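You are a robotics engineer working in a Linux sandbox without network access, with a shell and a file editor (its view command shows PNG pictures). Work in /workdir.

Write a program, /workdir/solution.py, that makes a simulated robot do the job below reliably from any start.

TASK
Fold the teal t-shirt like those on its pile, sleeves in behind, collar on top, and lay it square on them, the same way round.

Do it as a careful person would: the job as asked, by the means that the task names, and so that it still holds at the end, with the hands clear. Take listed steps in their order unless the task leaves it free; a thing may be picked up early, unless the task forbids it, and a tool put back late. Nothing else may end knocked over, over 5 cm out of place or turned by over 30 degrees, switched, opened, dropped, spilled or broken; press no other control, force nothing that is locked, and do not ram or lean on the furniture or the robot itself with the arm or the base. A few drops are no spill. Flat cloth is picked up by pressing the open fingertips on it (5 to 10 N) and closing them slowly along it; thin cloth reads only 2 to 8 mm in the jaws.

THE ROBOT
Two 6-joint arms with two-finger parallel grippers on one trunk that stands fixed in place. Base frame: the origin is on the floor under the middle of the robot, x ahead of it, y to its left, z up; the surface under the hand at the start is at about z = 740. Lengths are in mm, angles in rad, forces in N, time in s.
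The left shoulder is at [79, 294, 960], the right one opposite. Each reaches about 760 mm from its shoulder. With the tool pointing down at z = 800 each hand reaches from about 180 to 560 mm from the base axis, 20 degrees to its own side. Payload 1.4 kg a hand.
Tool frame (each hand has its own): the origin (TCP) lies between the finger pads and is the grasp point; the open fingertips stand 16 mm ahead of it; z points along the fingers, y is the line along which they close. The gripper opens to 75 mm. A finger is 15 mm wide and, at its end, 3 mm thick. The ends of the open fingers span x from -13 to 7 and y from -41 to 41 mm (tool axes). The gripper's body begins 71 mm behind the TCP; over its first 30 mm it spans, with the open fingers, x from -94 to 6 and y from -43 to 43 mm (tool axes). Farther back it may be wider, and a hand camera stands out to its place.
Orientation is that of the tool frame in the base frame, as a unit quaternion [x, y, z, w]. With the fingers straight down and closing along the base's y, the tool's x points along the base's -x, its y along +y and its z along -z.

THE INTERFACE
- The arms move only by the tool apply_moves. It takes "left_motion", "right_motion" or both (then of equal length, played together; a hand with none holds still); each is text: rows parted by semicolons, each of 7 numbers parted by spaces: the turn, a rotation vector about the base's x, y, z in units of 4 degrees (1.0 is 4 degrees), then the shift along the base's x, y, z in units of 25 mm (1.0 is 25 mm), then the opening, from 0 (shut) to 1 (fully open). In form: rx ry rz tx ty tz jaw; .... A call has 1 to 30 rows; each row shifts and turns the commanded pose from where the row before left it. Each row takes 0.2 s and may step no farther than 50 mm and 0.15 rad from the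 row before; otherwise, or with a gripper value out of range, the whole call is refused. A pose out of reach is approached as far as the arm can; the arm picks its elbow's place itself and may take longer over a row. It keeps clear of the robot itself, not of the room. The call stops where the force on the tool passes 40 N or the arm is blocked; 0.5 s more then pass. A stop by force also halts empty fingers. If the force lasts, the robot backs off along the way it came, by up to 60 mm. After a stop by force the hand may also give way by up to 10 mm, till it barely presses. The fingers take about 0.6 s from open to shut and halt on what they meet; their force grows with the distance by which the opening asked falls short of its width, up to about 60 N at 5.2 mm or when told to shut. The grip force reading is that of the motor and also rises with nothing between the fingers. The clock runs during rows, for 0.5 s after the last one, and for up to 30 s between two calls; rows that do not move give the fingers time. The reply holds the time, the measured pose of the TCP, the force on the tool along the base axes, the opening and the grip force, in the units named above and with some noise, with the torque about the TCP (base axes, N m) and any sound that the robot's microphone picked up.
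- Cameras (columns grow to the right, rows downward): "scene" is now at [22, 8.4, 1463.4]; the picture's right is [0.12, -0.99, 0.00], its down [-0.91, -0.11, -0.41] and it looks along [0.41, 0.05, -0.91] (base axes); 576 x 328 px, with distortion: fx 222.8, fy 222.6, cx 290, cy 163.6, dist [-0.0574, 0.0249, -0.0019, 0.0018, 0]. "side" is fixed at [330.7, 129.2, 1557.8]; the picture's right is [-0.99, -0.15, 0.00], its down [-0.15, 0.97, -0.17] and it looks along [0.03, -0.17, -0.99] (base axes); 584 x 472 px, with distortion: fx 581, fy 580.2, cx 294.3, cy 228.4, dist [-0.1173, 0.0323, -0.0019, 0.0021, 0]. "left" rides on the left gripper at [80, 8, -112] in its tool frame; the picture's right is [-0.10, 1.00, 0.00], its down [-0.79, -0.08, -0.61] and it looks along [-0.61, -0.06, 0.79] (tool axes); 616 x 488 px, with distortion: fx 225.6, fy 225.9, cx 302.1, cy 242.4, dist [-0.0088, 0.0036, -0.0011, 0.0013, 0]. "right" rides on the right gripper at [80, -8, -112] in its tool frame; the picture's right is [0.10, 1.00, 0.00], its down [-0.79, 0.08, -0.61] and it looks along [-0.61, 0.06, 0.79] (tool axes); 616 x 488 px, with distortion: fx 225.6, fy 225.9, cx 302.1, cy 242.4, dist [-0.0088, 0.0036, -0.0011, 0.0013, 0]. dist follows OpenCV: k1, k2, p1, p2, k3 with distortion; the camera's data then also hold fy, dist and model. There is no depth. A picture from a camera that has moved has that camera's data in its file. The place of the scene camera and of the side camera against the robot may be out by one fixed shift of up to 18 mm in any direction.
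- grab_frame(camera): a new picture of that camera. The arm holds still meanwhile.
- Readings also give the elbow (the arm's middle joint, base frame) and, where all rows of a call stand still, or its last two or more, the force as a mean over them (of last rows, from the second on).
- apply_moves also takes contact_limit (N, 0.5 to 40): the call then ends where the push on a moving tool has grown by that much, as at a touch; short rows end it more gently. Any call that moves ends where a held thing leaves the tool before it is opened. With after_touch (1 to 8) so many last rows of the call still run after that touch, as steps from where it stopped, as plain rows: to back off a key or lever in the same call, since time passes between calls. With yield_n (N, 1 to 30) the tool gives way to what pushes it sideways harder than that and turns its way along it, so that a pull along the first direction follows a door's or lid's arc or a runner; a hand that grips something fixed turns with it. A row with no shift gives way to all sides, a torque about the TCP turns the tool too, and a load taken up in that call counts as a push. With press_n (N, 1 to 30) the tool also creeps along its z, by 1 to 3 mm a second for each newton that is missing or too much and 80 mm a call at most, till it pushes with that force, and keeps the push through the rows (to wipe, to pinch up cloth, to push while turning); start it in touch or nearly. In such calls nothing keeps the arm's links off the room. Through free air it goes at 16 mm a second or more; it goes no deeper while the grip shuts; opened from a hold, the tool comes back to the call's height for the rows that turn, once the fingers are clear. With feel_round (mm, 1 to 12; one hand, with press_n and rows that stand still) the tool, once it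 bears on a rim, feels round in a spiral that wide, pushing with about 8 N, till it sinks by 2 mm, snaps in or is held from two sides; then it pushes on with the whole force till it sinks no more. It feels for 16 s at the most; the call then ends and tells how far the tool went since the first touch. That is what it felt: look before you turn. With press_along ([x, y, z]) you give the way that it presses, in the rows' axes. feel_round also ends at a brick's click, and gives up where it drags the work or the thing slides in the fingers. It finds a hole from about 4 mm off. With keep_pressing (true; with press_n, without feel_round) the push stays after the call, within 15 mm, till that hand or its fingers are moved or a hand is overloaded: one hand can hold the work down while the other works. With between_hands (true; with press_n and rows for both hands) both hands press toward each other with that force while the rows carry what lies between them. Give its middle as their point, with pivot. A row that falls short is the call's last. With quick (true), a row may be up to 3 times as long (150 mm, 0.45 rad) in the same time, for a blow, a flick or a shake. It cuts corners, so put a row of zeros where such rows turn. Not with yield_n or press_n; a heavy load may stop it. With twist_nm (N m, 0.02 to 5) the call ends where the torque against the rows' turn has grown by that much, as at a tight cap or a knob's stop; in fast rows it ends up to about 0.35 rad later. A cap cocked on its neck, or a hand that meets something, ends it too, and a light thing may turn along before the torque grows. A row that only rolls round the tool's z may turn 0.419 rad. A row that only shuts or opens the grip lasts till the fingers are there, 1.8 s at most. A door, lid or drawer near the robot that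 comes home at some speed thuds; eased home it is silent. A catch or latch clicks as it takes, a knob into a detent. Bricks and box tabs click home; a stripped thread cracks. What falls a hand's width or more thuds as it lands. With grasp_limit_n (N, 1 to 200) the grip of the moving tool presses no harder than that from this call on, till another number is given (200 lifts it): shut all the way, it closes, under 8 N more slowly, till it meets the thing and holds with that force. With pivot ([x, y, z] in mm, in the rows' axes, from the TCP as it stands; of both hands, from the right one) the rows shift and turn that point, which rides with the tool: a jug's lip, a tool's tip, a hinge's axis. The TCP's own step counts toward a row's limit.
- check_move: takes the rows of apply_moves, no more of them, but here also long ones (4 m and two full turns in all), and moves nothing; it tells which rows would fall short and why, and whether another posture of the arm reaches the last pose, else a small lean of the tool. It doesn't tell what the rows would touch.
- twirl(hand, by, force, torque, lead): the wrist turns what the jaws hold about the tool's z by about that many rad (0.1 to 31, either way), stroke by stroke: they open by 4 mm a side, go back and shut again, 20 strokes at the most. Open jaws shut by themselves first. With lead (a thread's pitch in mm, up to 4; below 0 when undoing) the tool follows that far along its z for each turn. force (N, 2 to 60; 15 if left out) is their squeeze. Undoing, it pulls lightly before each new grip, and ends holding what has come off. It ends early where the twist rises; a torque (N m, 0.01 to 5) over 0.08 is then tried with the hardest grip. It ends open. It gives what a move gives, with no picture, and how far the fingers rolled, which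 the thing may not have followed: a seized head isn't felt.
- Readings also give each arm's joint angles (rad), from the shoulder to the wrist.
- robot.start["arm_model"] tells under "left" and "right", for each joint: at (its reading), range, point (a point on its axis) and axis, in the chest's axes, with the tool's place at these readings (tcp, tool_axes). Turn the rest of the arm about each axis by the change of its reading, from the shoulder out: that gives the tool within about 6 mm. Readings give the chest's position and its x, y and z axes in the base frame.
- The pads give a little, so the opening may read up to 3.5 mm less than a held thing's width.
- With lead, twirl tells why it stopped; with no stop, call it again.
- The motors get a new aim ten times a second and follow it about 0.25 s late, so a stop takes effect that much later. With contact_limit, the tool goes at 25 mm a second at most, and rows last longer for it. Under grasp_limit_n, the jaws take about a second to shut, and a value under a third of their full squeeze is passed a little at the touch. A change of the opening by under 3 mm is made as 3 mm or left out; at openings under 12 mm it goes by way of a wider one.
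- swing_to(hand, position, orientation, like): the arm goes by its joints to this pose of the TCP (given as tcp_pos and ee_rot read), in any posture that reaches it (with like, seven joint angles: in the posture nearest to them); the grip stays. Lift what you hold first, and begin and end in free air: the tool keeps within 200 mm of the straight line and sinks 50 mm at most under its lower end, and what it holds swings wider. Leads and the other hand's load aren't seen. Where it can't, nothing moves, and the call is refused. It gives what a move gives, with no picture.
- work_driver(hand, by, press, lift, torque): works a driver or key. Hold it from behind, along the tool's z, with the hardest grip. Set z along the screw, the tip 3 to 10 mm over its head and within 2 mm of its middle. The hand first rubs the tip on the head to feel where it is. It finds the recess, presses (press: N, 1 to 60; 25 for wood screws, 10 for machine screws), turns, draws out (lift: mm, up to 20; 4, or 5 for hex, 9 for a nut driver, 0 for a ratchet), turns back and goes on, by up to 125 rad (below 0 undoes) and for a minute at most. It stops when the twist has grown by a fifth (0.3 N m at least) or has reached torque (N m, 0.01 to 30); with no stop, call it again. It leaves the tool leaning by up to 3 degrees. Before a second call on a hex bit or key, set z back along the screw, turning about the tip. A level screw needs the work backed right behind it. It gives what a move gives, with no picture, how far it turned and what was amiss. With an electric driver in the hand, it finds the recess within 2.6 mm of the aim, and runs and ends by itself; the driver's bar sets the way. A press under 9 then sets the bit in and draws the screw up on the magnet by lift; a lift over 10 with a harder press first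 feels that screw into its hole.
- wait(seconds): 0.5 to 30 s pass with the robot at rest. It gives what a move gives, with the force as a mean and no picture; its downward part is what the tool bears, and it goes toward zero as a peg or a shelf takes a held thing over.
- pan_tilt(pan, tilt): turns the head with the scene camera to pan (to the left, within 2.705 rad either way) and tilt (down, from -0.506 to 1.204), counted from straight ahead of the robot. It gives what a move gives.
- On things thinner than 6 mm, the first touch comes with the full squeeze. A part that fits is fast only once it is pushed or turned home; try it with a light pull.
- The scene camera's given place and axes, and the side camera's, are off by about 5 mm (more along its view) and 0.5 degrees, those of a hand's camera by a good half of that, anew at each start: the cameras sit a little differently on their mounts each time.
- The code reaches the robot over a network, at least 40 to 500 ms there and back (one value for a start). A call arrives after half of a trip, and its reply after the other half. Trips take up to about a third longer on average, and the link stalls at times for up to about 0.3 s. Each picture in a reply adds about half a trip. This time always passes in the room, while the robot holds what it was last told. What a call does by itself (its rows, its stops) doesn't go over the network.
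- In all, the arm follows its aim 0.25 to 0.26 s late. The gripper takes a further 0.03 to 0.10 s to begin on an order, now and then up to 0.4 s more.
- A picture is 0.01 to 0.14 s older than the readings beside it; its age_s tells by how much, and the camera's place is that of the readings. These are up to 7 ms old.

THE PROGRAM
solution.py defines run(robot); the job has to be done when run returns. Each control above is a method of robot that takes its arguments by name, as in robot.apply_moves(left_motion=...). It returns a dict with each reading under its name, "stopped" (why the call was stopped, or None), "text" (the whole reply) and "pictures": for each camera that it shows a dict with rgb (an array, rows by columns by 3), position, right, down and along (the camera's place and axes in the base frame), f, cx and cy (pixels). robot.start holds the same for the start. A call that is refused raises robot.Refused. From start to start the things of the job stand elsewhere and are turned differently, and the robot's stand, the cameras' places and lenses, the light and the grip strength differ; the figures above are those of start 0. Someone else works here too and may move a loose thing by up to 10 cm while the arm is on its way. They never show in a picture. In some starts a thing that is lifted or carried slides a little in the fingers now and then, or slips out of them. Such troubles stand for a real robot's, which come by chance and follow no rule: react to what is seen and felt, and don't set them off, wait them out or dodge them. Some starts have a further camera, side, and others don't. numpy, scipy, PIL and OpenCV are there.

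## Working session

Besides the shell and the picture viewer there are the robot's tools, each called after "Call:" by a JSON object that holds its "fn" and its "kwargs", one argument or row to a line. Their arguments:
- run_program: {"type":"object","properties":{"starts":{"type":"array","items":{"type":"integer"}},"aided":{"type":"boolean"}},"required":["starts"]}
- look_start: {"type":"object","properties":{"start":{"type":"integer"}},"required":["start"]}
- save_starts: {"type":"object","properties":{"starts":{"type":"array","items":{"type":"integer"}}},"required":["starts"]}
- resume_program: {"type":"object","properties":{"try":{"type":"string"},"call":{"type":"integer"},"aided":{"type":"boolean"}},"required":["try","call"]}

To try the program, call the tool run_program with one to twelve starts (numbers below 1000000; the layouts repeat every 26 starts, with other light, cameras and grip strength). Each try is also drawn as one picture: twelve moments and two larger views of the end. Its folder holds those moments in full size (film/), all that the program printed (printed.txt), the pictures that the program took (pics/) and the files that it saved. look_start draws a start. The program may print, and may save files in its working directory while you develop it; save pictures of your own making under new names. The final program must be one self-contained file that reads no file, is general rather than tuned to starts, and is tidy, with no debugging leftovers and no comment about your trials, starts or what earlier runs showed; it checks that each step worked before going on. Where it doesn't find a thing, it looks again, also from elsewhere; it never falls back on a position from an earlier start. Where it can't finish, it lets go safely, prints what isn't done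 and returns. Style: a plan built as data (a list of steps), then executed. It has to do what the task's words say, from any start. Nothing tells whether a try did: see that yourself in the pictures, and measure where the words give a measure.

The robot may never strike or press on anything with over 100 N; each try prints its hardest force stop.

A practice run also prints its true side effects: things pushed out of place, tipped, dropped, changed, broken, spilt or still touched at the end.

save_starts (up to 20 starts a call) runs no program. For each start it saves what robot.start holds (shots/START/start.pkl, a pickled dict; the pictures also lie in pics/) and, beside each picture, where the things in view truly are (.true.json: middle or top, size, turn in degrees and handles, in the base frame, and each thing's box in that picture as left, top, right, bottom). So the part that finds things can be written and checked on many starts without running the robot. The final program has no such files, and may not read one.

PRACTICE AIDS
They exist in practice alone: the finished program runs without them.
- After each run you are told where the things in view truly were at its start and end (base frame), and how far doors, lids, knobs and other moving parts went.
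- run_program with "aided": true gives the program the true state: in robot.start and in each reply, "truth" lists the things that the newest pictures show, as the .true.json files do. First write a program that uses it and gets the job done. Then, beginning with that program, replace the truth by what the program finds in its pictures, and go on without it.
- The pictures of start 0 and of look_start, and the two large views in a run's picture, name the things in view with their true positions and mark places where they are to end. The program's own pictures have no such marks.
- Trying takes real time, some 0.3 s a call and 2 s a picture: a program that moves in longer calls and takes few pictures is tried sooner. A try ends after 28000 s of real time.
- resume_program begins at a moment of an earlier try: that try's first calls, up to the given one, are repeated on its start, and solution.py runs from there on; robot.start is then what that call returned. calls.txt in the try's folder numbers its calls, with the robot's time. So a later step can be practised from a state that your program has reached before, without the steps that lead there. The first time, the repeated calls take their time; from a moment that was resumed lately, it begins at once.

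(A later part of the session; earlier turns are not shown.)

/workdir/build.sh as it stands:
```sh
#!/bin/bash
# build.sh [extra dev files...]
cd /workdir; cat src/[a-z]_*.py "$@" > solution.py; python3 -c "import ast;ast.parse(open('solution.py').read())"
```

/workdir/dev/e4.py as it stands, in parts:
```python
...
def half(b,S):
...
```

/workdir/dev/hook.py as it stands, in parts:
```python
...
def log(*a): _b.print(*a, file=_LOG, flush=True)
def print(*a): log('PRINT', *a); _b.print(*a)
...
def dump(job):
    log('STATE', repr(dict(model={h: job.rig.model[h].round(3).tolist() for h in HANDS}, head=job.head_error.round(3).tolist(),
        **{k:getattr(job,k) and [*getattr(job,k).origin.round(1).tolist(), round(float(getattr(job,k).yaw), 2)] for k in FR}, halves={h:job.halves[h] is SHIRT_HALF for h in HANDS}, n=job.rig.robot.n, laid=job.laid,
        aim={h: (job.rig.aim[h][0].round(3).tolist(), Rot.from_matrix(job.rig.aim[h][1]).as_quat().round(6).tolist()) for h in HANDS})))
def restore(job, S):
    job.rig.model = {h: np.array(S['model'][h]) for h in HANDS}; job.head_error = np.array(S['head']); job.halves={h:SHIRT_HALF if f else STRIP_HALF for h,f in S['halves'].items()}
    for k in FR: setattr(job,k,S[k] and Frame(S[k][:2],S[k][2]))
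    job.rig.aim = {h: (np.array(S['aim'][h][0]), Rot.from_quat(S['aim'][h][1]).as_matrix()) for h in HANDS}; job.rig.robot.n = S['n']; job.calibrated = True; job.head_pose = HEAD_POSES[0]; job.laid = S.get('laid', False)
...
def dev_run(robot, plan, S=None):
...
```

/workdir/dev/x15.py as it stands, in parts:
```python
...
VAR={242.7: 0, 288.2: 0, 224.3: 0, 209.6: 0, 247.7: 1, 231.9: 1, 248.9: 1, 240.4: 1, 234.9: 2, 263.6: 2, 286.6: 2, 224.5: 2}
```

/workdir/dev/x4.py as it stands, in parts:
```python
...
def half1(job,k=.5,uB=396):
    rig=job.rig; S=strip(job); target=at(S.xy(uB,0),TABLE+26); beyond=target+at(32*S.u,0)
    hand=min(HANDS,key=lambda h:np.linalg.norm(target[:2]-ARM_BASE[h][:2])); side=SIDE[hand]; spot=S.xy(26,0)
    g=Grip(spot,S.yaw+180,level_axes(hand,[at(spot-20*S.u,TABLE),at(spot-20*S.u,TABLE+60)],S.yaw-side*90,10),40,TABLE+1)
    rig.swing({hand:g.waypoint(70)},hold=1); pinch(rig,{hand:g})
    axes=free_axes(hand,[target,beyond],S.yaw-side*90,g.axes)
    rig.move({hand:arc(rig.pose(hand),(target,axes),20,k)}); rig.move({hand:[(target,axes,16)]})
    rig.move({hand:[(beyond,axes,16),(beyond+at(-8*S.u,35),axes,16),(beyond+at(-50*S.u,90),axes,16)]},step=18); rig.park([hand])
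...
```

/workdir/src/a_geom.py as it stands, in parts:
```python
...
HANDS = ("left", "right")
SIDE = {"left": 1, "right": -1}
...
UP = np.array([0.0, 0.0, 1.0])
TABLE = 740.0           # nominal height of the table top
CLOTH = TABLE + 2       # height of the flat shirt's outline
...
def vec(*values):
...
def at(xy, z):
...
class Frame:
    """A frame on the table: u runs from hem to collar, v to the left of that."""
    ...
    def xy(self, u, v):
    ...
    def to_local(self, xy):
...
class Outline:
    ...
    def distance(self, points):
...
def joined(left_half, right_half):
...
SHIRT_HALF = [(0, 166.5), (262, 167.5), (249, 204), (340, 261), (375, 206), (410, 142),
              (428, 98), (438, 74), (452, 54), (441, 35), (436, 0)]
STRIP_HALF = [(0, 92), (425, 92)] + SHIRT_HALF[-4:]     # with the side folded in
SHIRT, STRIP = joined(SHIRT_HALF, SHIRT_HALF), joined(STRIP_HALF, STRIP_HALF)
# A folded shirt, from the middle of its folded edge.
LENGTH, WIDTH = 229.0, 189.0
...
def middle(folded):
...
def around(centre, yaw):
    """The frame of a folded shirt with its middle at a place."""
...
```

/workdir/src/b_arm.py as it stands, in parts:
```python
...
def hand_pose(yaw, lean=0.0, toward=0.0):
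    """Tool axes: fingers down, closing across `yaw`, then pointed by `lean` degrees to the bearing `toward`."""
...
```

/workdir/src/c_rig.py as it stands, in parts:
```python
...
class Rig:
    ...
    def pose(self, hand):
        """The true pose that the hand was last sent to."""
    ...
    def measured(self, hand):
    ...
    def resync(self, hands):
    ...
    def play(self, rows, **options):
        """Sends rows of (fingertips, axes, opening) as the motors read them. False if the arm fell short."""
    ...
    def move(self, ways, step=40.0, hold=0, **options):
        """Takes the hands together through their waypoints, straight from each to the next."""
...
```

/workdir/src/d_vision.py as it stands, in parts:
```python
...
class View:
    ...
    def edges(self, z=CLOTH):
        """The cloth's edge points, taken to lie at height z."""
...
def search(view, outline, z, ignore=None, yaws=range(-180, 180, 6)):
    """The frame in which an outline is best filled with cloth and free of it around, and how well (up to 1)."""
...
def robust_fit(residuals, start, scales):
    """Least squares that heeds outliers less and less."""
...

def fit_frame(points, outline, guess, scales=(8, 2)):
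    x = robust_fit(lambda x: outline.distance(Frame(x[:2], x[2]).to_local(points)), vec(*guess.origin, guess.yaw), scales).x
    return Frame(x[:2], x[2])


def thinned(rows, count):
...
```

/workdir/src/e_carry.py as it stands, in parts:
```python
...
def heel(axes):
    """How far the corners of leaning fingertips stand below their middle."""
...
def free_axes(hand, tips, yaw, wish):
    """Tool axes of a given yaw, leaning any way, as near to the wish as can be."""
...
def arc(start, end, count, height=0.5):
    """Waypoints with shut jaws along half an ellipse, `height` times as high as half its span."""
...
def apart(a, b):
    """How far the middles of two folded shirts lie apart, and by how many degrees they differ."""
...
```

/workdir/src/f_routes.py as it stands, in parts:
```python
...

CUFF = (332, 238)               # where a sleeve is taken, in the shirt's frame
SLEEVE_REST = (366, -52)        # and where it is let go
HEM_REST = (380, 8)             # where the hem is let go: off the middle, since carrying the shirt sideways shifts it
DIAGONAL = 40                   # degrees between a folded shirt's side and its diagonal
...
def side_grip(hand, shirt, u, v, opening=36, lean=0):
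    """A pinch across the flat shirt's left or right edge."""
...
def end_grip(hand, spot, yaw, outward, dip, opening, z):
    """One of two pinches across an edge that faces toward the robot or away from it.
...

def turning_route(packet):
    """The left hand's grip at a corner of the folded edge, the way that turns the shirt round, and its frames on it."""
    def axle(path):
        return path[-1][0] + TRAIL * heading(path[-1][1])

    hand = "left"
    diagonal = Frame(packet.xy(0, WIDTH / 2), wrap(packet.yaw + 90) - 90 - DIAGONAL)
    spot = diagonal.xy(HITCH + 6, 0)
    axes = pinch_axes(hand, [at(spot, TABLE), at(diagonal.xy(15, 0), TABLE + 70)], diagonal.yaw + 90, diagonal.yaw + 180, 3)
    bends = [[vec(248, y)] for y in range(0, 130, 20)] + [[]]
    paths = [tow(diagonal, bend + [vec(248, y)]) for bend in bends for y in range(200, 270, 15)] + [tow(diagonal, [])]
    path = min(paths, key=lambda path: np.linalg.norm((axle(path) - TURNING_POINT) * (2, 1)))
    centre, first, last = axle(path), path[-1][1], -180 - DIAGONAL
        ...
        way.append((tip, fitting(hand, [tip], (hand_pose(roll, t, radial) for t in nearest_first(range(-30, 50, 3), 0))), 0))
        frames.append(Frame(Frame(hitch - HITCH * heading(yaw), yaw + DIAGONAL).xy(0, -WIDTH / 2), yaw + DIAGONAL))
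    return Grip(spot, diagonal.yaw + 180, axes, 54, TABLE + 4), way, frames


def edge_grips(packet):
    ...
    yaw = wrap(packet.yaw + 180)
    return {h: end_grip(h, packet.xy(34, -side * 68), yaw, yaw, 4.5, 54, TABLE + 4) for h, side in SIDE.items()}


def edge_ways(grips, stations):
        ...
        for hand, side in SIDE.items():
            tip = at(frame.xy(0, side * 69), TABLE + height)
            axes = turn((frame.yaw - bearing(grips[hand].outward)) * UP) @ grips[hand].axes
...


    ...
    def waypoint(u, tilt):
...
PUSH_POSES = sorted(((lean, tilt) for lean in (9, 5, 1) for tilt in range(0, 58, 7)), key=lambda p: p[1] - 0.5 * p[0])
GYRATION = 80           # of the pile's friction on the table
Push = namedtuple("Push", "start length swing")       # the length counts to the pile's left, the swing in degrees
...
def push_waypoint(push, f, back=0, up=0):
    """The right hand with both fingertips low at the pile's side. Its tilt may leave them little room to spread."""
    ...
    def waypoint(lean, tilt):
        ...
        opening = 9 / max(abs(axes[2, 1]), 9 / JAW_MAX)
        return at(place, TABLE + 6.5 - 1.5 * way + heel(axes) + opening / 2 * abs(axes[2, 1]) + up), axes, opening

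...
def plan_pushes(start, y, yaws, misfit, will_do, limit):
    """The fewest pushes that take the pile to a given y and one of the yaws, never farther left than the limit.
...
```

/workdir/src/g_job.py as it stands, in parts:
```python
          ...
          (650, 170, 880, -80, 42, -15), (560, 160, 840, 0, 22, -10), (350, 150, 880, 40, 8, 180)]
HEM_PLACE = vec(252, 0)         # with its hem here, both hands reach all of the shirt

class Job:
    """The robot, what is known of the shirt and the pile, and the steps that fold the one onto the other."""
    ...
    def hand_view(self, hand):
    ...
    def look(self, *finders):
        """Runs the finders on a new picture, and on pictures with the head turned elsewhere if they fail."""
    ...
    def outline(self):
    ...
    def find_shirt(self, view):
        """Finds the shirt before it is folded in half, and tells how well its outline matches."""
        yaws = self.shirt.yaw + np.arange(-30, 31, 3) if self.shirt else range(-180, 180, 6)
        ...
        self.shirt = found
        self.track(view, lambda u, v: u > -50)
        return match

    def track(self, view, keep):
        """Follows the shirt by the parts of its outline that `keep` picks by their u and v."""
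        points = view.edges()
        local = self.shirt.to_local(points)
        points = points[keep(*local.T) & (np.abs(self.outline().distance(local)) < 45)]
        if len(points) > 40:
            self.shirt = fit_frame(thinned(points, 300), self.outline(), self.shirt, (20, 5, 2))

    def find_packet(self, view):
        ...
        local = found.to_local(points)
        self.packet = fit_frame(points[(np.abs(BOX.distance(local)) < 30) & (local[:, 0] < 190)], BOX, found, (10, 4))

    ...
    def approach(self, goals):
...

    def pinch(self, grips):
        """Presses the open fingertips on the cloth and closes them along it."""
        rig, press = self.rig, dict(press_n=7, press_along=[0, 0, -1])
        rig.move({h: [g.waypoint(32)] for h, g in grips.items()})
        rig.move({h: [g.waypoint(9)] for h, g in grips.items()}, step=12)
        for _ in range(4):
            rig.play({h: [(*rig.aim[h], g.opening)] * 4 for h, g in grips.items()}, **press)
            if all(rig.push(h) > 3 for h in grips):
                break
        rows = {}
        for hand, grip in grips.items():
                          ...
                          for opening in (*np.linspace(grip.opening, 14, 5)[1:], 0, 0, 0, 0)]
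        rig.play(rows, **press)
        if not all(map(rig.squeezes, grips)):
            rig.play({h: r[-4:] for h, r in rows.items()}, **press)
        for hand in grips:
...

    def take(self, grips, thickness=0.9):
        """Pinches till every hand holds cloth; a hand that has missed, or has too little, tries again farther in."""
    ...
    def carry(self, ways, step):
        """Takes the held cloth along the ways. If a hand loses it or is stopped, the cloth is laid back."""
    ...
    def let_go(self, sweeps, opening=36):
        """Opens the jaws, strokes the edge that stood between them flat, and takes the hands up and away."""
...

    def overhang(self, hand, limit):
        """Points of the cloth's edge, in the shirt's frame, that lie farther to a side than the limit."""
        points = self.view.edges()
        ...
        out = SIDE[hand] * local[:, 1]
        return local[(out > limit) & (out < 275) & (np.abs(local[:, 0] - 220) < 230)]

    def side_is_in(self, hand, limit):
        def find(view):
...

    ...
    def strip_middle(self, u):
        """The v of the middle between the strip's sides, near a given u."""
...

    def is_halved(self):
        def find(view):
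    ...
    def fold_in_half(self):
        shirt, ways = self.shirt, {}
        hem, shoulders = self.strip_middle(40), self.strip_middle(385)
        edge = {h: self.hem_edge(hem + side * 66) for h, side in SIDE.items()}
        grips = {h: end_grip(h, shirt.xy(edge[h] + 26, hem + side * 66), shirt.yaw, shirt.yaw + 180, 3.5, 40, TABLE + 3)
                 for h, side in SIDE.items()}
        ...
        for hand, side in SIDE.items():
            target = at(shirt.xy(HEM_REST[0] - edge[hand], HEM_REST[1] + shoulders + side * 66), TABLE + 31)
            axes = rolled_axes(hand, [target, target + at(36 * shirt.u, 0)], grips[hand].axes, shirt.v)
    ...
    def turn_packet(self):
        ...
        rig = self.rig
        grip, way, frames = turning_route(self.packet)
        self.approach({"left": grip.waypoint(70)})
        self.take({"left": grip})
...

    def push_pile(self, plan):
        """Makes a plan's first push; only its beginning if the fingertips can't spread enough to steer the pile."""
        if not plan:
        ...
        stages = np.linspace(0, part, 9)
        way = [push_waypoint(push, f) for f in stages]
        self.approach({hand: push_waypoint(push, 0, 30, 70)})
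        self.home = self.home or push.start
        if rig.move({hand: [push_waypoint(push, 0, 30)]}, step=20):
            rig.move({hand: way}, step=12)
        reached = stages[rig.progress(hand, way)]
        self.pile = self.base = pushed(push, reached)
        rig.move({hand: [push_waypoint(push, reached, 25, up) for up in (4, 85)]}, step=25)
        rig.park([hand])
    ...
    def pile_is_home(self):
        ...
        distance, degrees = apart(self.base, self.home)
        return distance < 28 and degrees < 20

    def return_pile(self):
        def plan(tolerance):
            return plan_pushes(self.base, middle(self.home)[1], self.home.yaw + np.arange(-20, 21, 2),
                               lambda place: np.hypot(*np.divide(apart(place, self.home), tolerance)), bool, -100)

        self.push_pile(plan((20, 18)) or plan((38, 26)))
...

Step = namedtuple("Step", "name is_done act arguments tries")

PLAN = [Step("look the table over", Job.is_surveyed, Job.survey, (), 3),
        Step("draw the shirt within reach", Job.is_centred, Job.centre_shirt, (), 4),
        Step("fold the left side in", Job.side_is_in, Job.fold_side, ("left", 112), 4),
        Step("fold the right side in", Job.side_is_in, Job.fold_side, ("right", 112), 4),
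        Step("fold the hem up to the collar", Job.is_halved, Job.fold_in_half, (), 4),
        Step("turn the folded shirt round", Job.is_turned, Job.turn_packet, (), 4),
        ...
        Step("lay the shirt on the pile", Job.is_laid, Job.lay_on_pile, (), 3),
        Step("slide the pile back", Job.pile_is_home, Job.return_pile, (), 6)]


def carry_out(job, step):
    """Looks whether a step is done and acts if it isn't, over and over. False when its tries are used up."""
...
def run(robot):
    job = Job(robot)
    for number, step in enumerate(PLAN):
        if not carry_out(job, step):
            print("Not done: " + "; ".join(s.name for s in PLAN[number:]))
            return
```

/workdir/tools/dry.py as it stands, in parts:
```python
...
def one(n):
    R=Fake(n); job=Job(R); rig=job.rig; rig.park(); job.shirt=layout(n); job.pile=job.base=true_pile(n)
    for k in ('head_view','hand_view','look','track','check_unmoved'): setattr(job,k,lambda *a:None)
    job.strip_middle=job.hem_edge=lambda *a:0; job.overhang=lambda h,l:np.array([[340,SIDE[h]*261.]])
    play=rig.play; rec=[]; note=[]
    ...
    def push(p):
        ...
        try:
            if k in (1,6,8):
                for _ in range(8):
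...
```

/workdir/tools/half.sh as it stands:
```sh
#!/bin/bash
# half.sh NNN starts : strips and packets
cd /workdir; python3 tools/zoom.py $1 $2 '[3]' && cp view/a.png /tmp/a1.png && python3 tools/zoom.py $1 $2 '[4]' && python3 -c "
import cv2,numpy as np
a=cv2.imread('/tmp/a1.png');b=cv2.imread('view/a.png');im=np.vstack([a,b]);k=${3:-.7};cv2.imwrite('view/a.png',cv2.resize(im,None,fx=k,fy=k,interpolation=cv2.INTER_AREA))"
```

```bash
cd /workdir && cp -r src /tmp/src_043 && python3 - <<'E'
def sub(p,*pairs):
    s=open(p).read()
    for a,b in pairs:
        assert s.count(a)==1,(p,a,s.count(a))
        s=s.replace(a,b)
    open(p,'w').write(s)
sub('src/a_geom.py',
("STRIP_HALF = [(0, 92), (425, 92)] + SHIRT_HALF[-4:]     # with the side folded in\nSHIRT, STRIP = joined(SHIRT_HALF, SHIRT_HALF), joined(STRIP_HALF, STRIP_HALF)\n",
 "CORNER_HALF = [(0, 82), (250, 160)] + SHIRT_HALF[2:]    # with the hem's corner turned in\nSTRIP_HALF = [(0, 84), (425, 94)] + SHIRT_HALF[-4:]     # with the whole side folded in\nSHIRT = joined(SHIRT_HALF, SHIRT_HALF)\n"))
sub('src/d_vision.py',
("""def fit_frame(points, outline, guess, scales=(8, 2)):
    x = robust_fit(lambda x: outline.distance(Frame(x[:2], x[2]).to_local(points)), vec(*guess.origin, guess.yaw), scales).x
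    return Frame(x[:2], x[2])
""",'''def fit_frame(points, outline, guess, scales, elastic=False):
    """The frame in which an outline runs through the points. An elastic one may be wider or narrower at either end."""
    def residuals(x):
        local = Frame(x[:2], x[2]).to_local(points)
        local[:, 1] /= 1 + elastic * (x[3] + x[4] * local[:, 0] / LENGTH) / 100
        return np.r_[outline.distance(local), 0.2 * x[3:]]

    x = robust_fit(residuals, vec(*guess.origin, guess.yaw, 0, 0), scales).x
    return Frame(x[:2], x[2])
'''))
sub('src/f_routes.py',
("""CUFF = (332, 238)               # where a sleeve is taken, in the shirt's frame
SLEEVE_REST = (366, -52)        # and where it is let go
""","""# Where the flat shirt is taken and where that place is let go, in its frame, for its left side.
CORNER, CORNER_REST = (26, 146), (26, 70)
CUFF, SLEEVE_REST = (332, 238), (352, -46)
SPAN = 60                       # from the middle of an edge that both hands hold to either hand
"""),
("def turning_route(packet):","def turning_route(packet, half_width):"),
("packet.xy(0, WIDTH / 2), wrap","packet.xy(0, half_width), wrap"),
("yaw + DIAGONAL).xy(0, -WIDTH / 2)","yaw + DIAGONAL).xy(0, -half_width)"),
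("packet.xy(34, -side * 68)","packet.xy(34, -side * SPAN)"),
("frame.xy(0, side * 69)","frame.xy(0, side * (SPAN + 1))"),
("at(place, TABLE + 6.5 - 1.5 * way + heel(axes)","at(place, TABLE + SKIM + heel(axes)"),
("GYRATION = 80 ","SKIM = 7                # height of the fingertips over the table\nGYRATION = 80 "),
)
s=open('src/g_job.py').read()
a=s.index("    def side_is_in("); b=s.index("    def is_halved(")
s=s[:a]+'''    def look_at_side(self, hand):
        """Finds the shirt, and how far one of its sides is folded."""
        def find(view):
            shapes, matches = (SHIRT_HALF, CORNER_HALF, STRIP_HALF), []
            for self.halves[hand] in shapes:
                matches.append(search(view, self.outline(), CLOTH + 2, self.on_pile, self.shirt.yaw + np.arange(-16, 17, 4))[1])
            self.halves[hand] = shapes[np.argmax(matches)]
            self.find_shirt(view)

        self.look(find)

    def lay_over(self, hand, grip, rest):
        """Takes the cloth at a side and lays it over toward the middle, in a low arc."""
        shirt, side = self.shirt, SIDE[hand]
        target = at(shirt.xy(rest[0], side * rest[1]), TABLE + 14)
        axes = free_axes(hand, [target], shirt.yaw, hand_pose(shirt.yaw, 30, shirt.yaw + side * 90))
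        self.take({hand: grip})
        self.carry({hand: arc(self.rig.pose(hand), (target, axes), 14)}, 40)
        self.let_go({hand: -side * 36 * shirt.v}, 16)

    def sighted_grip(self, hand, spot, keep):
        """Takes a hand over a spot of the shirt, and finds its grip there by the part of the outline that it sees."""
        self.approach({hand: side_grip(hand, self.shirt, *spot).waypoint(90)})
        return side_grip(hand, self.tracked(self.hand_view(hand), lambda u, v: keep(u, SIDE[hand] * v)), *spot)

    def corner_is_in(self, hand):
        self.look_at_side(hand)
        return self.halves[hand] is not SHIRT_HALF

    def fold_corner(self, hand):
        self.lay_over(hand, self.sighted_grip(hand, CORNER, lambda u, v: (v > -50) & (u < 400)), CORNER_REST)

    def side_is_in(self, hand):
        self.look_at_side(hand)
        return len(self.overhang(hand)) < 8

    def fold_side(self, hand):
        """Draws the sleeve across the back, which takes the side with it."""
        overhang = self.overhang(hand) * (1, SIDE[hand])
        farthest = overhang[np.argmax(overhang[:, 1])]
        if self.halves[hand] is not STRIP_HALF and farthest[1] > CUFF[1] - 25:
            self.lay_over(hand, self.sighted_grip(hand, CUFF, lambda u, v: (v > 0) & (u > 245)), SLEEVE_REST)
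        else:       # only a part still lies outside: that is laid over the fold's line
            u, v = farthest - (0, 18)
            grip = side_grip(hand, self.shirt, u, v)
            self.approach({hand: grip.waypoint(90)})
            self.lay_over(hand, grip, (u, min(186 - v, 66)))

    def hem_edge(self, v):
        """The u at which the cloth begins, at a given v."""
        along, across = self.shirt.to_local(self.view.edges(CLOTH + 2)).T
        near = along[(np.abs(across - v) < 10) & (along > -40) & (along < 90)]
        return np.percentile(near, 40) if len(near) else 0.0

'''+s[b:]
open('src/g_job.py','w').write(s)
sub('src/g_job.py',
("""        self.track(view, lambda u, v: u > -50)
        return match

    def track(self, view, keep):
        \"\"\"Follows the shirt by the parts of its outline that `keep` picks by their u and v.\"\"\"
""","""        self.shirt = self.tracked(view, lambda u, v: u > -50)

    def tracked(self, view, keep):
        \"\"\"The shirt's frame, fitted to the parts of its outline that `keep` picks by their u and v.\"\"\"
"""),
("""Finds the shirt before it is folded in half, and tells how well its outline matches.""","""Finds the shirt before it is folded in half."""),
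("""        if len(points) > 40:
            self.shirt = fit_frame(thinned(points, 300), self.outline(), self.shirt, (20, 5, 2))
""","""        if len(points) < 40:
            return self.shirt
        folded = all(half is STRIP_HALF for half in self.halves.values())
        return fit_frame(thinned(points, 300), self.outline(), self.shirt, (20, 5, 2), folded)
"""),
("BOX, found, (10, 4))","BOX, found, (20, 8, 4), True)"),
("""    def overhang(self, hand, limit):
        \"\"\"Points of the cloth's edge, in the shirt's frame, that lie farther to a side than the limit.\"\"\"""","""    def overhang(self, hand):
        \"\"\"Points of the cloth's edge, in the shirt's frame, that lie too far to a side for the folded shirt.\"\"\""""),
("(out > limit)","(out > WIDTH / 2 + 17)"),
("""        hem, shoulders = self.strip_middle(40), self.strip_middle(385)
        edge = {h: self.hem_edge(hem + side * 66) for h, side in SIDE.items()}
        grips = {h: end_grip(h, shirt.xy(edge[h] + 26, hem + side * 66), shirt""","""        edge = {h: self.hem_edge(side * SPAN) for h, side in SIDE.items()}
        grips = {h: end_grip(h, shirt.xy(edge[h] + 26, side * SPAN), shirt"""),
("HEM_REST[1] + shoulders + side * 66","HEM_REST[1] + side * SPAN"),
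("""        grip, way, frames = turning_route(self.packet)
""","""        along, across = self.packet.to_local(self.view.edges(TABLE + 8)).T
        sides = np.abs(across[(np.abs(along - 45) < 20) & (np.abs(across) < 120)])
        grip, way, frames = turning_route(self.packet, np.median(sides) + 5 if len(sides) else WIDTH / 2)
"""),
("""        way = [push_waypoint(push, f) for f in stages]
        self.approach({hand: push_waypoint(push, 0, 30, 70)})
        self.home = self.home or push.start
        if rig.move({hand: [push_waypoint(push, 0, 30)]}, step=20):
            rig.move({hand: way}, step=12)
""","""        self.approach({hand: push_waypoint(push, 0, 30, 70)})
        self.home = self.home or push.start
        lift = self.feel_table(hand, push_waypoint(push, 0, 30, -SKIM))
        way = [push_waypoint(push, f, 0, lift) for f in stages]
        rig.move({hand: [push_waypoint(push, 0, 30, lift)] + way}, step=12)
"""),
("for up in (4, 85)]","for up in (lift + 4, 85)]"),
("""    def push_pile(self, plan):
""","""    def feel_table(self, hand, waypoint):
        \"\"\"How far above a waypoint that should touch the table the fingertips really do.\"\"\"
        tip, axes, opening = waypoint
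        self.rig.move({hand: [(tip + 9 * UP, axes, opening)]}, step=20)
        self.press_down({hand: opening})
        self.rig.resync([hand])
        return np.clip(self.rig.measured(hand)[0][2] - tip[2], -6, 9)

    def push_pile(self, plan):
"""),
("""    def pinch(self, grips):
        \"\"\"Presses the open fingertips on the cloth and closes them along it.\"\"\"
        rig, press = self.rig, dict(press_n=7, press_along=[0, 0, -1])
""","""    def press_down(self, openings):
        \"\"\"Lowers the open fingertips till they bear on what is under them.\"\"\"
        for _ in range(4):
            self.rig.play({h: [(*self.rig.aim[h], opening)] * 4 for h, opening in openings.items()}, **PRESS)
            if all(self.rig.push(h) > 3 for h in openings):
                break

    def pinch(self, grips):
        \"\"\"Presses the open fingertips on the cloth and closes them along it.\"\"\"
        rig = self.rig
"""),
("""        for _ in range(4):
            rig.play({h: [(*rig.aim[h], g.opening)] * 4 for h, g in grips.items()}, **press)
            if all(rig.push(h) > 3 for h in grips):
                break
        rows = {}""","""        self.press_down({h: g.opening for h, g in grips.items()})
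        rows = {}"""),
("rig.play(rows, **press)","rig.play(rows, **PRESS)"),
("rows.items()}, **press)","rows.items()}, **PRESS)"),
("HEM_PLACE = vec(252, 0) ","PRESS = dict(press_n=7, press_along=[0, 0, -1])\nHEM_PLACE = vec(252, 0) "),
("distance < 28 and degrees < 20","distance < 32 and degrees < 20"),
("""        def plan(tolerance):
            return plan_pushes(self.base, middle(self.home)[1], self.home.yaw + np.arange(-20, 21, 2),
                               lambda place: np.hypot(*np.divide(apart(place, self.home), tolerance)), bool, -100)
""","""        way = np.sign(middle(self.home)[1] - middle(self.base)[1])
        goal = around(middle(self.home) + (0, 10 * way), self.home.yaw)        # the arm gives as it pushes

        def plan(tolerance):
            return plan_pushes(self.base, middle(goal)[1], goal.yaw + np.arange(-20, 21, 2),
                               lambda place: np.hypot(*np.divide(apart(place, goal), tolerance)), bool, -100)
"""),
("""        Step("fold the left side in", Job.side_is_in, Job.fold_side, ("left", 112), 4),
        Step("fold the right side in", Job.side_is_in, Job.fold_side, ("right", 112), 4),
""","""        Step("turn the left hem corner in", Job.corner_is_in, Job.fold_corner, ("left",), 3),
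        Step("fold the left side in", Job.side_is_in, Job.fold_side, ("left",), 4),
        Step("turn the right hem corner in", Job.corner_is_in, Job.fold_corner, ("right",), 3),
        Step("fold the right side in", Job.side_is_in, Job.fold_side, ("right",), 4),
"""),
("""        Step("slide the pile back", Job.pile_is_home, Job.return_pile, (), 6)]
""","""        Step("slide the pile back", Job.pile_is_home, Job.return_pile, (), 6, always=True)]
"""),
('''"name is_done act arguments tries")''','''"name is_done act arguments tries always", defaults=[False])'''),
("""    job = Job(robot)
    for number, step in enumerate(PLAN):
        if not carry_out(job, step):
            print("Not done: " + "; ".join(s.name for s in PLAN[number:]))
            return
""","""    job, undone = Job(robot), []
    for step in PLAN:
        if (undone and not step.always) or not carry_out(job, step):
            undone.append(step.name)
    if undone:
        print("Not done: " + "; ".join(undone))
"""))
sub('dev/hook.py',("halves={h:job.halves[h] is SHIRT_HALF for h in HANDS}","halves={h:[SHIRT_HALF,CORNER_HALF,STRIP_HALF].index(job.halves[h]) for h in HANDS}"),
("{h:SHIRT_HALF if f else STRIP_HALF for h,f","{h:[SHIRT_HALF,CORNER_HALF,STRIP_HALF][f] for h,f"))
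sub('tools/dry.py',("for k in ('head_view','hand_view','look','track','check_unmoved')","job.tracked=lambda *a:job.shirt; job.feel_table=lambda *a:0\n    class V: edges=lambda s,z:np.array([job.packet.xy(45,85)])\n    job.view=V()\n    for k in ('head_view','hand_view','look','check_unmoved')"),
("lambda h,l:","lambda h:"),("k in (1,6,8)","k in (1,8,10)"),("k==5:","k==7:"),("k==4:","k==6:"),("k==3:","k==5:"))
E
grep -n "STRIP\b" src/*.py tools/*.py | head; ./build.sh; python3 tools/dry.py | sed 's/ w[0-9]*//g'
```

```text
 0 |99 99  |1 317  |2 410  |-1 240  |-4 285  |1 44  |1 298  |-6 513 (513 -476 -27)(502 -544 8)(489 -455 8)(452 -155 6) |0 72  |1 314 (480 -218 42)(526 -270 42)(559 -352 1)(546 -410 -27)
 1 |99 99  |-2 280  |-1 396  |1 274  |-3 338  |0 47  |1 333  |0 545 (380 -305 -17)(405 -158 -2) |0 66  |-6 349 (395 -227 -14)(397 -499 15)
 2 |27 158  |1 303  |-4 380  |1 272  |-4 320  |1 45  |0 315  |0 538 (414 -417 14)(386 -156 -2) |-1 72  |-4 317 (395 -296 10)(442 -512 14)
 3 |27 346  |1 303  |-4 380  |1 272  |-4 320  |1 45  |0 315  |2 527 (326 -156 -2) |0 72  |-0 276 (372 -466 19)
 4 |27 161  |1 303  |-4 380  |1 272  |-4 320  |1 45  |0 315  |1 534 (352 -156 -2) |-1 66  |27 298 (352 -509 2)
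 5 |27 346  |1 303  |-4 380  |1 272  |-4 320  |1 45  |0 315  |3 544 (443 -260 22)(421 -156 2) |0 72  |27 313 (438 -224 26)(459 -457 -16)
 6 |27 346  |1 340  |-2 424  |-1 232  |-4 302  |1 48  |0 283  |27 546 (446 -153 2) |1 72  |6 344 (422 -311 -19)
 7 |1 152  |1 303  |-4 380  |1 272  |-4 320  |1 45  |0 315  |1 547 (498 -337 18)(452 -156 10) |0 72  |1 332 (491 -290 22)(496 -435 -18)
 8 |99 99  |1 320  |1 384  |0 247  |-6 328  |0 48  |0 298  |2 543 (404 -156 2) |0 64  |25 320 (458 -400 23)
 9 |99 99  |0 310  |2 403  |1 247  |-8 336  |0 47  |0 283  |27 548 (460 -157 10) |0 72  |1 356 (421 -416 -27)
10 |27 346  |1 303  |-4 380  |1 272  |-4 320  |1 45  |0 315  |1 545 (508 -379 10)(478 -295 28)(440 -156 2) |0 72  |8 330 (474 -291 26)(503 -478 -8)
11 |27 346  |1 303  |-4 380  |1 272  |-4 320  |1 45  |0 315  |-3 540 (344 -311 -30)(388 -156 -2) |-0 65  |1 330 (355 -291 -26)(325 -504 10)
12 |27 346  |1 303  |-4 380  |1 272  |-4 320  |1 45  |0 315  |1 547 (477 -478 0)(452 -156 10) |1 72  |5 334 (459 -576 -8)
13 |0 152  |1 303  |-4 380  |1 272  |-4 320  |1 45  |0 315  |0 547 (516 -442 14)(495 -354 13)(454 -156 10) |1 72  |1 334 (526 -540 11)
14 |27 346  |1 303  |-4 380  |1 272  |-4 320  |1 45  |0 315  |7 530 (334 -156 -2) |0 66  |-5 273 (339 -226 10)(400 -502 15)
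15 |9 346  |1 303  |-4 380  |1 272  |-4 320  |1 45  |0 315  |27 547 (444 -156 6) |0 72  |5 347 (426 -418 -14)
16 |27 160  |1 303  |-4 380  |1 272  |-4 320  |1 45  |0 315  |1 541 (397 -156 -2) |0 68  |14 326 (390 -532 0)
17 |27 164  |1 303  |-4 380  |1 272  |-4 320  |1 45  |0 315  |27 545 (418 -156 2) |1 72  |5 330 (379 -497 -15)
18 |6 156  |1 303  |-4 380  |1 272  |-4 320  |1 45  |0 315  |-5 547 (435 -515 -12)(453 -156 6) |1 72  |7 363 (453 -296 -6)(438 -595 0)
19 |18 161  |1 303  |-4 380  |1 272  |-4 320  |1 45  |0 315  |23 536 (375 -156 -2) |-1 72  |27 310 (404 -390 16)
20 |0 153  |1 303  |-4 380  |1 272  |-4 320  |1 45  |0 315  |0 529 (546 -517 -21)(551 -429 14)(520 -344 26)(486 -261 18)(459 -156 10) |0 72  |2 326 (485 -221 34)(563 -337 34)(582 -423 -9)
21 |27 164  |1 303  |-4 380  |1 272  |-4 320  |1 45  |0 315  |27 546 (429 -156 2) |1 72  |3 348 (395 -362 -21)
22 |27 164  |1 310  |1 385  |0 269  |1 308  |2 45  |1 298  |9 547 (436 -158 6) |1 66  |9 333 (460 -408 5)
23 |9 156  |1 303  |-4 380  |1 272  |-4 320  |1 45  |0 315  |0 546 (498 -380 21)(444 -156 6) |0 72  |2 332 (456 -245 9)(474 -333 13)(515 -476 18)
24 |27 346  |1 303  |-4 380  |1 272  |-4 320  |1 45  |0 315  |27 534 (356 -156 -2) |-1 66  |27 300 (360 -388 4)
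25 |27 346  |1 303  |-4 380  |1 272  |-4 320  |1 45  |0 315  |7 518 (382 -561 -13)(421 -156 2) |0 72  |14 326 (440 -295 14)(427 -438 -25)
```

```bash
cd /workdir && sed -i 's/k>=7/k>=9/g; s/k>=4/k>=6/g; s/k<8/k<10/' tools/zoom.py && sed -i "s/'\[3\]'/'[5]'/; s/'\[4\]'/'[6]'/" tools/half.sh && cat > dev/x16.py <<'E'
def run(robot):
    global SLEEVE_REST, CORNER_REST
    v=VAR.get(robot.start['pictures']['scene']['f'],0)
    CORNER_REST,SLEEVE_REST=[((30,70),(352,-46)),((16,72),(348,-46)),((24,58),(356,-46))][v]
    log('variant',v); dev_run(robot,PLAN)
E
tail -1 dev/x15.py >> dev/x16.py; ./build.sh dev/hook.py dev/x16.py
```

```text
(no output)
```

Call:
{"fn": "run_program", "kwargs": {
  "starts": [16,21,11,24,22,23,12,14,17,19,15,25],
  "aided": true
}}

```text
start 16: the program ran to its end; ended at 303 s after 181 calls; force stops 0; side effects: none; picture: runs/045_start16/film.png
truly, at the start (base frame, mm): teal t-shirt middle [532.0, -125.0, 742.0], its own corners (two of the hem, then the upper outer ends) [[338.0, -334.0, 742.0], [272.0, -8.0, 742.0], [594.0, 145.0, 743.0], [695.0, -349.0, 743.0]], the middle of its top edge [731.0, -84.0, 742.0], 100% lying open; folded teal t-shirt middle [391.0, -522.0, 771.0], turned -90.0 degrees; folded teal t-shirt middle [401.0, -519.0, 750.0], turned -92.0 degrees
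truly, at the end (base frame, mm): teal t-shirt middle [371.0, -524.0, 794.0], its own corners (two of the hem, then the upper outer ends) [[456.0, -497.0, 788.0], [432.0, -590.0, 786.0], [425.0, -487.0, 802.0], [408.0, -565.0, 801.0]], the middle of its top edge [491.0, -539.0, 783.0], 30% lying open; folded teal t-shirt middle [385.0, -522.0, 771.0], turned -92.0 degrees; folded teal t-shirt middle [393.0, -524.0, 750.0], turned -93.0 degrees

start 21: the program ran to its end; ended at 294 s after 180 calls; force stops 0; side effects: none; picture: runs/045_start21/film.png
truly, at the start (base frame, mm): teal t-shirt middle [506.0, 104.0, 742.0], its own corners (two of the hem, then the upper outer ends) [[248.0, -17.0, 742.0], [309.0, 310.0, 742.0], [665.0, 331.0, 743.0], [572.0, -165.0, 743.0]], the middle of its top edge [705.0, 67.0, 742.0], 100% lying open; folded teal t-shirt middle [397.0, -353.0, 771.0], turned -111.0 degrees; folded teal t-shirt middle [406.0, -350.0, 750.0], turned -113.0 degrees
truly, at the end (base frame, mm): teal t-shirt middle [386.0, -346.0, 795.0], its own corners (two of the hem, then the upper outer ends) [[486.0, -356.0, 787.0], [424.0, -433.0, 787.0], [450.0, -325.0, 800.0], [401.0, -413.0, 799.0]], the middle of its top edge [487.0, -402.0, 783.0], 28% lying open; folded teal t-shirt middle [395.0, -348.0, 771.0], turned -115.0 degrees; folded teal t-shirt middle [400.0, -348.0, 750.0], turned -116.0 degrees

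start 11: the program ran to its end; ended at 338 s after 206 calls; force stops 2, the hardest at 47 N; side effects: none; picture: runs/045_start11/film.png
truly, at the start (base frame, mm): teal t-shirt middle [472.0, 37.0, 742.0], its own corners (two of the hem, then the upper outer ends) [[230.0, -113.0, 742.0], [253.0, 219.0, 742.0], [604.0, 281.0, 743.0], [569.0, -223.0, 743.0]], the middle of its top edge [674.0, 23.0, 742.0], 100% lying open; folded teal t-shirt middle [325.0, -495.0, 771.0], turned -72.0 degrees; folded teal t-shirt middle [334.0, -484.0, 750.0], turned -74.0 degrees
truly, at the end (base frame, mm): teal t-shirt middle [312.0, -483.0, 794.0], its own corners (two of the hem, then the upper outer ends) [[395.0, -435.0, 787.0], [370.0, -521.0, 787.0], [358.0, -442.0, 803.0], [365.0, -527.0, 791.0]], the middle of its top edge [435.0, -467.0, 782.0], 30% lying open; folded teal t-shirt middle [319.0, -474.0, 771.0], turned -86.0 degrees; folded teal t-shirt middle [329.0, -470.0, 750.0], turned -86.0 degrees
fold the left side in: the cloth has slipped from the fingers

start 24: the program ran to its end; ended at 299 s after 179 calls; force stops 1, the hardest at 40 N; side effects: none; picture: runs/045_start24/film.png
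truly, at the start (base frame, mm): teal t-shirt middle [460.0, -55.0, 742.0], its own corners (two of the hem, then the upper outer ends) [[236.0, -230.0, 742.0], [222.0, 102.0, 742.0], [565.0, 202.0, 743.0], [585.0, -302.0, 743.0]], the middle of its top edge [663.0, -46.0, 742.0], 100% lying open; folded teal t-shirt middle [360.0, -378.0, 771.0], turned -86.0 degrees; folded teal t-shirt middle [372.0, -371.0, 750.0], turned -89.0 degrees
truly, at the end (base frame, mm): teal t-shirt middle [354.0, -380.0, 795.0], its own corners (two of the hem, then the upper outer ends) [[447.0, -357.0, 788.0], [393.0, -416.0, 798.0], [409.0, -345.0, 794.0], [385.0, -426.0, 798.0]], the middle of its top edge [474.0, -404.0, 782.0], 29% lying open; folded teal t-shirt middle [363.0, -375.0, 771.0], turned -96.0 degrees; folded teal t-shirt middle [369.0, -384.0, 750.0], turned -97.0 degrees

start 22: the program ran to its end; ended at 329 s after 181 calls; force stops 0; side effects: none; picture: runs/045_start22/film.png
truly, at the start (base frame, mm): teal t-shirt middle [450.0, 110.0, 742.0], its own corners (two of the hem, then the upper outer ends) [[271.0, -112.0, 742.0], [182.0, 209.0, 742.0], [493.0, 384.0, 743.0], [628.0, -103.0, 743.0]], the middle of its top edge [645.0, 164.0, 742.0], 100% lying open; folded teal t-shirt middle [460.0, -399.0, 771.0], turned -85.0 degrees; folded teal t-shirt middle [472.0, -392.0, 750.0], turned -87.0 degrees
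truly, at the end (base frame, mm): teal t-shirt middle [453.0, -395.0, 795.0], its own corners (two of the hem, then the upper outer ends) [[561.0, -340.0, 786.0], [534.0, -444.0, 791.0], [494.0, -343.0, 799.0], [497.0, -445.0, 801.0]], the middle of its top edge [565.0, -404.0, 783.0], 27% lying open; folded teal t-shirt middle [461.0, -399.0, 771.0], turned -95.0 degrees; folded teal t-shirt middle [470.0, -402.0, 750.0], turned -94.0 degrees

start 23: the program ran to its end; ended at 225 s after 144 calls; force stops 0; side effects: none; picture: runs/045_start23/film.png
truly, at the start (base frame, mm): teal t-shirt middle [508.0, -28.0, 742.0], its own corners (two of the hem, then the upper outer ends) [[231.0, -98.0, 742.0], [353.0, 211.0, 742.0], [707.0, 164.0, 743.0], [522.0, -305.0, 743.0]], the middle of its top edge [696.0, -103.0, 742.0], 100% lying open; folded teal t-shirt middle [523.0, -467.0, 771.0], turned -80.0 degrees; folded teal t-shirt middle [534.0, -455.0, 750.0], turned -82.0 degrees
truly, at the end (base frame, mm): teal t-shirt middle [460.0, -22.0, 747.0], its own corners (two of the hem, then the upper outer ends) [[229.0, -64.0, 748.0], [242.0, 34.0, 754.0], [576.0, -82.0, 751.0], [583.0, 16.0, 756.0]], the middle of its top edge [656.0, -32.0, 742.0], 53% lying open; folded teal t-shirt middle [523.0, -467.0, 771.0], turned -80.0 degrees; folded teal t-shirt middle [534.0, -455.0, 750.0], turned -82.0 degrees
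fold the hem up to the collar: the right hand cannot get to its place
fold the hem up to the collar: the right hand cannot get to its place
fold the hem up to the collar: the right hand cannot get to its place
fold the hem up to the collar: the left hand cannot get to its place
FAILED fold the hem up to the collar

start 12: the program ran to its end; ended at 393 s after 212 calls; force stops 0; side effects: none; picture: runs/045_start12/film.png
truly, at the start (base frame, mm): teal t-shirt middle [452.0, -47.0, 742.0], its own corners (two of the hem, then the upper outer ends) [[229.0, -225.0, 742.0], [212.0, 108.0, 742.0], [554.0, 211.0, 743.0], [580.0, -293.0, 743.0]], the middle of its top edge [655.0, -36.0, 742.0], 100% lying open; folded teal t-shirt middle [463.0, -567.0, 771.0], turned -108.0 degrees
truly, at the end (base frame, mm): teal t-shirt middle [443.0, -571.0, 794.0], its own corners (two of the hem, then the upper outer ends) [[534.0, -545.0, 787.0], [509.0, -620.0, 794.0], [500.0, -532.0, 803.0], [470.0, -635.0, 793.0]], the middle of its top edge [566.0, -590.0, 781.0], 29% lying open; folded teal t-shirt middle [451.0, -567.0, 771.0], turned -100.0 degrees; folded teal t-shirt middle [460.0, -580.0, 750.0], turned -100.0 degrees

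start 14: the program ran to its end; ended at 246 s after 178 calls; force stops 0; side effects: none; picture: runs/045_start14/film.png
truly, at the start (base frame, mm): teal t-shirt middle [449.0, -36.0, 742.0], its own corners (two of the hem, then the upper outer ends) [[194.0, -164.0, 742.0], [246.0, 165.0, 742.0], [602.0, 195.0, 743.0], [523.0, -303.0, 743.0]], the middle of its top edge [649.0, -68.0, 742.0], 100% lying open; folded teal t-shirt middle [397.0, -492.0, 771.0], turned -67.0 degrees; folded teal t-shirt middle [405.0, -485.0, 750.0], turned -69.0 degrees
truly, at the end (base frame, mm): teal t-shirt middle [448.0, 1.0, 747.0], its own corners (two of the hem, then the upper outer ends) [[230.0, -74.0, 747.0], [221.0, 12.0, 749.0], [572.0, -34.0, 751.0], [568.0, 60.0, 757.0]], the middle of its top edge [644.0, 21.0, 742.0], 52% lying open; folded teal t-shirt middle [397.0, -492.0, 771.0], turned -67.0 degrees; folded teal t-shirt middle [405.0, -485.0, 750.0], turned -69.0 degrees
turn the right hem corner in: the cloth has slipped from the fingers
fold the hem up to the collar: the right hand cannot get to its place
fold the hem up to the collar: the right hand cannot get to its place
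fold the hem up to the collar: the right hand cannot get to its place
fold the hem up to the collar: the right hand cannot get to its place
FAILED fold the hem up to the collar

start 17: the program ran to its end; ended at 385 s after 230 calls; force stops 0; side effects: none; picture: runs/045_start17/film.png
truly, at the start (base frame, mm): teal t-shirt middle [463.0, 31.0, 742.0], its own corners (two of the hem, then the upper outer ends) [[287.0, -193.0, 742.0], [194.0, 126.0, 742.0], [503.0, 305.0, 743.0], [643.0, -180.0, 743.0]], the middle of its top edge [658.0, 87.0, 742.0], 100% lying open; folded teal t-shirt middle [381.0, -488.0, 771.0], turned -105.0 degrees; folded teal t-shirt middle [390.0, -487.0, 750.0], turned -108.0 degrees
truly, at the end (base frame, mm): teal t-shirt middle [385.0, -483.0, 792.0], its own corners (two of the hem, then the upper outer ends) [[464.0, -484.0, 791.0], [405.0, -558.0, 795.0], [467.0, -472.0, 796.0], [416.0, -507.0, 787.0]], the middle of its top edge [494.0, -533.0, 758.0], 33% lying open; folded teal t-shirt middle [385.0, -474.0, 771.0], turned -116.0 degrees; folded teal t-shirt middle [396.0, -478.0, 750.0], turned -113.0 degrees
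fold the hem up to the collar: the right hand cannot get to its place
fold the hem up to the collar: the fingers get no hold of the cloth

start 19: the program ran to its end; ended at 271 s after 170 calls; force stops 1, the hardest at 40 N; side effects: none; picture: runs/045_start19/film.png
truly, at the start (base frame, mm): teal t-shirt middle [482.0, 102.0, 742.0], its own corners (two of the hem, then the upper outer ends) [[334.0, -143.0, 742.0], [203.0, 163.0, 742.0], [488.0, 379.0, 743.0], [687.0, -85.0, 743.0]], the middle of its top edge [668.0, 182.0, 742.0], 100% lying open; folded teal t-shirt middle [403.0, -380.0, 771.0], turned -74.0 degrees; folded teal t-shirt middle [413.0, -368.0, 750.0], turned -77.0 degrees
truly, at the end (base frame, mm): teal t-shirt middle [459.0, 30.0, 749.0], its own corners (two of the hem, then the upper outer ends) [[274.0, -83.0, 749.0], [255.0, 11.0, 758.0], [575.0, -1.0, 748.0], [541.0, 127.0, 760.0]], the middle of its top edge [631.0, 98.0, 742.0], 50% lying open; folded teal t-shirt middle [403.0, -380.0, 771.0], turned -74.0 degrees; folded teal t-shirt middle [413.0, -368.0, 750.0], turned -77.0 degrees
draw the shirt within reach: the fingers get no hold of the cloth
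fold the hem up to the collar: the left hand cannot get to its place
fold the hem up to the collar: the left hand cannot get to its place
fold the hem up to the collar: the left hand cannot get to its place
fold the hem up to the collar: the left hand cannot get to its place
FAILED fold the hem up to the collar

start 15: the program ran to its end; ended at 300 s after 183 calls; force stops 0; side effects: none; picture: runs/045_start15/film.png
truly, at the start (base frame, mm): teal t-shirt middle [437.0, 110.0, 742.0], its own corners (two of the hem, then the upper outer ends) [[255.0, -110.0, 742.0], [171.0, 212.0, 742.0], [484.0, 383.0, 743.0], [612.0, -105.0, 743.0]], the middle of its top edge [633.0, 161.0, 742.0], 100% lying open; folded teal t-shirt middle [427.0, -409.0, 771.0], turned -104.0 degrees
truly, at the end (base frame, mm): teal t-shirt middle [393.0, 299.0, 761.0], its own corners (two of the hem, then the upper outer ends) [[426.0, 335.0, 745.0], [419.0, 230.0, 756.0], [462.0, 284.0, 742.0], [403.0, 263.0, 773.0]], the middle of its top edge [489.0, 208.0, 742.0], 28% lying open; folded teal t-shirt middle [426.0, -404.0, 771.0], turned -110.0 degrees; folded teal t-shirt middle [433.0, -410.0, 750.0], turned -110.0 degrees

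start 25: the program ran to its end; ended at 223 s after 148 calls; force stops 0; side effects: none; picture: runs/045_start25/film.png
truly, at the start (base frame, mm): teal t-shirt middle [448.0, 12.0, 742.0], its own corners (two of the hem, then the upper outer ends) [[186.0, -101.0, 742.0], [258.0, 224.0, 742.0], [615.0, 233.0, 743.0], [505.0, -260.0, 743.0]], the middle of its top edge [646.0, -32.0, 742.0], 100% lying open; folded teal t-shirt middle [428.0, -429.0, 771.0], turned -115.0 degrees; folded teal t-shirt middle [437.0, -425.0, 750.0], turned -118.0 degrees
truly, at the end (base frame, mm): teal t-shirt middle [471.0, 4.0, 747.0], its own corners (two of the hem, then the upper outer ends) [[257.0, -22.0, 757.0], [244.0, 18.0, 746.0], [589.0, -39.0, 753.0], [595.0, 59.0, 756.0]], the middle of its top edge [666.0, 22.0, 742.0], 52% lying open; folded teal t-shirt middle [428.0, -429.0, 771.0], turned -115.0 degrees; folded teal t-shirt middle [437.0, -425.0, 750.0], turned -118.0 degrees
fold the hem up to the collar: the right hand cannot get to its place
fold the hem up to the collar: the left hand cannot get to its place
fold the hem up to the collar: the right hand cannot get to its place
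fold the hem up to the collar: the left hand cannot get to its place
FAILED fold the hem up to the collar
```

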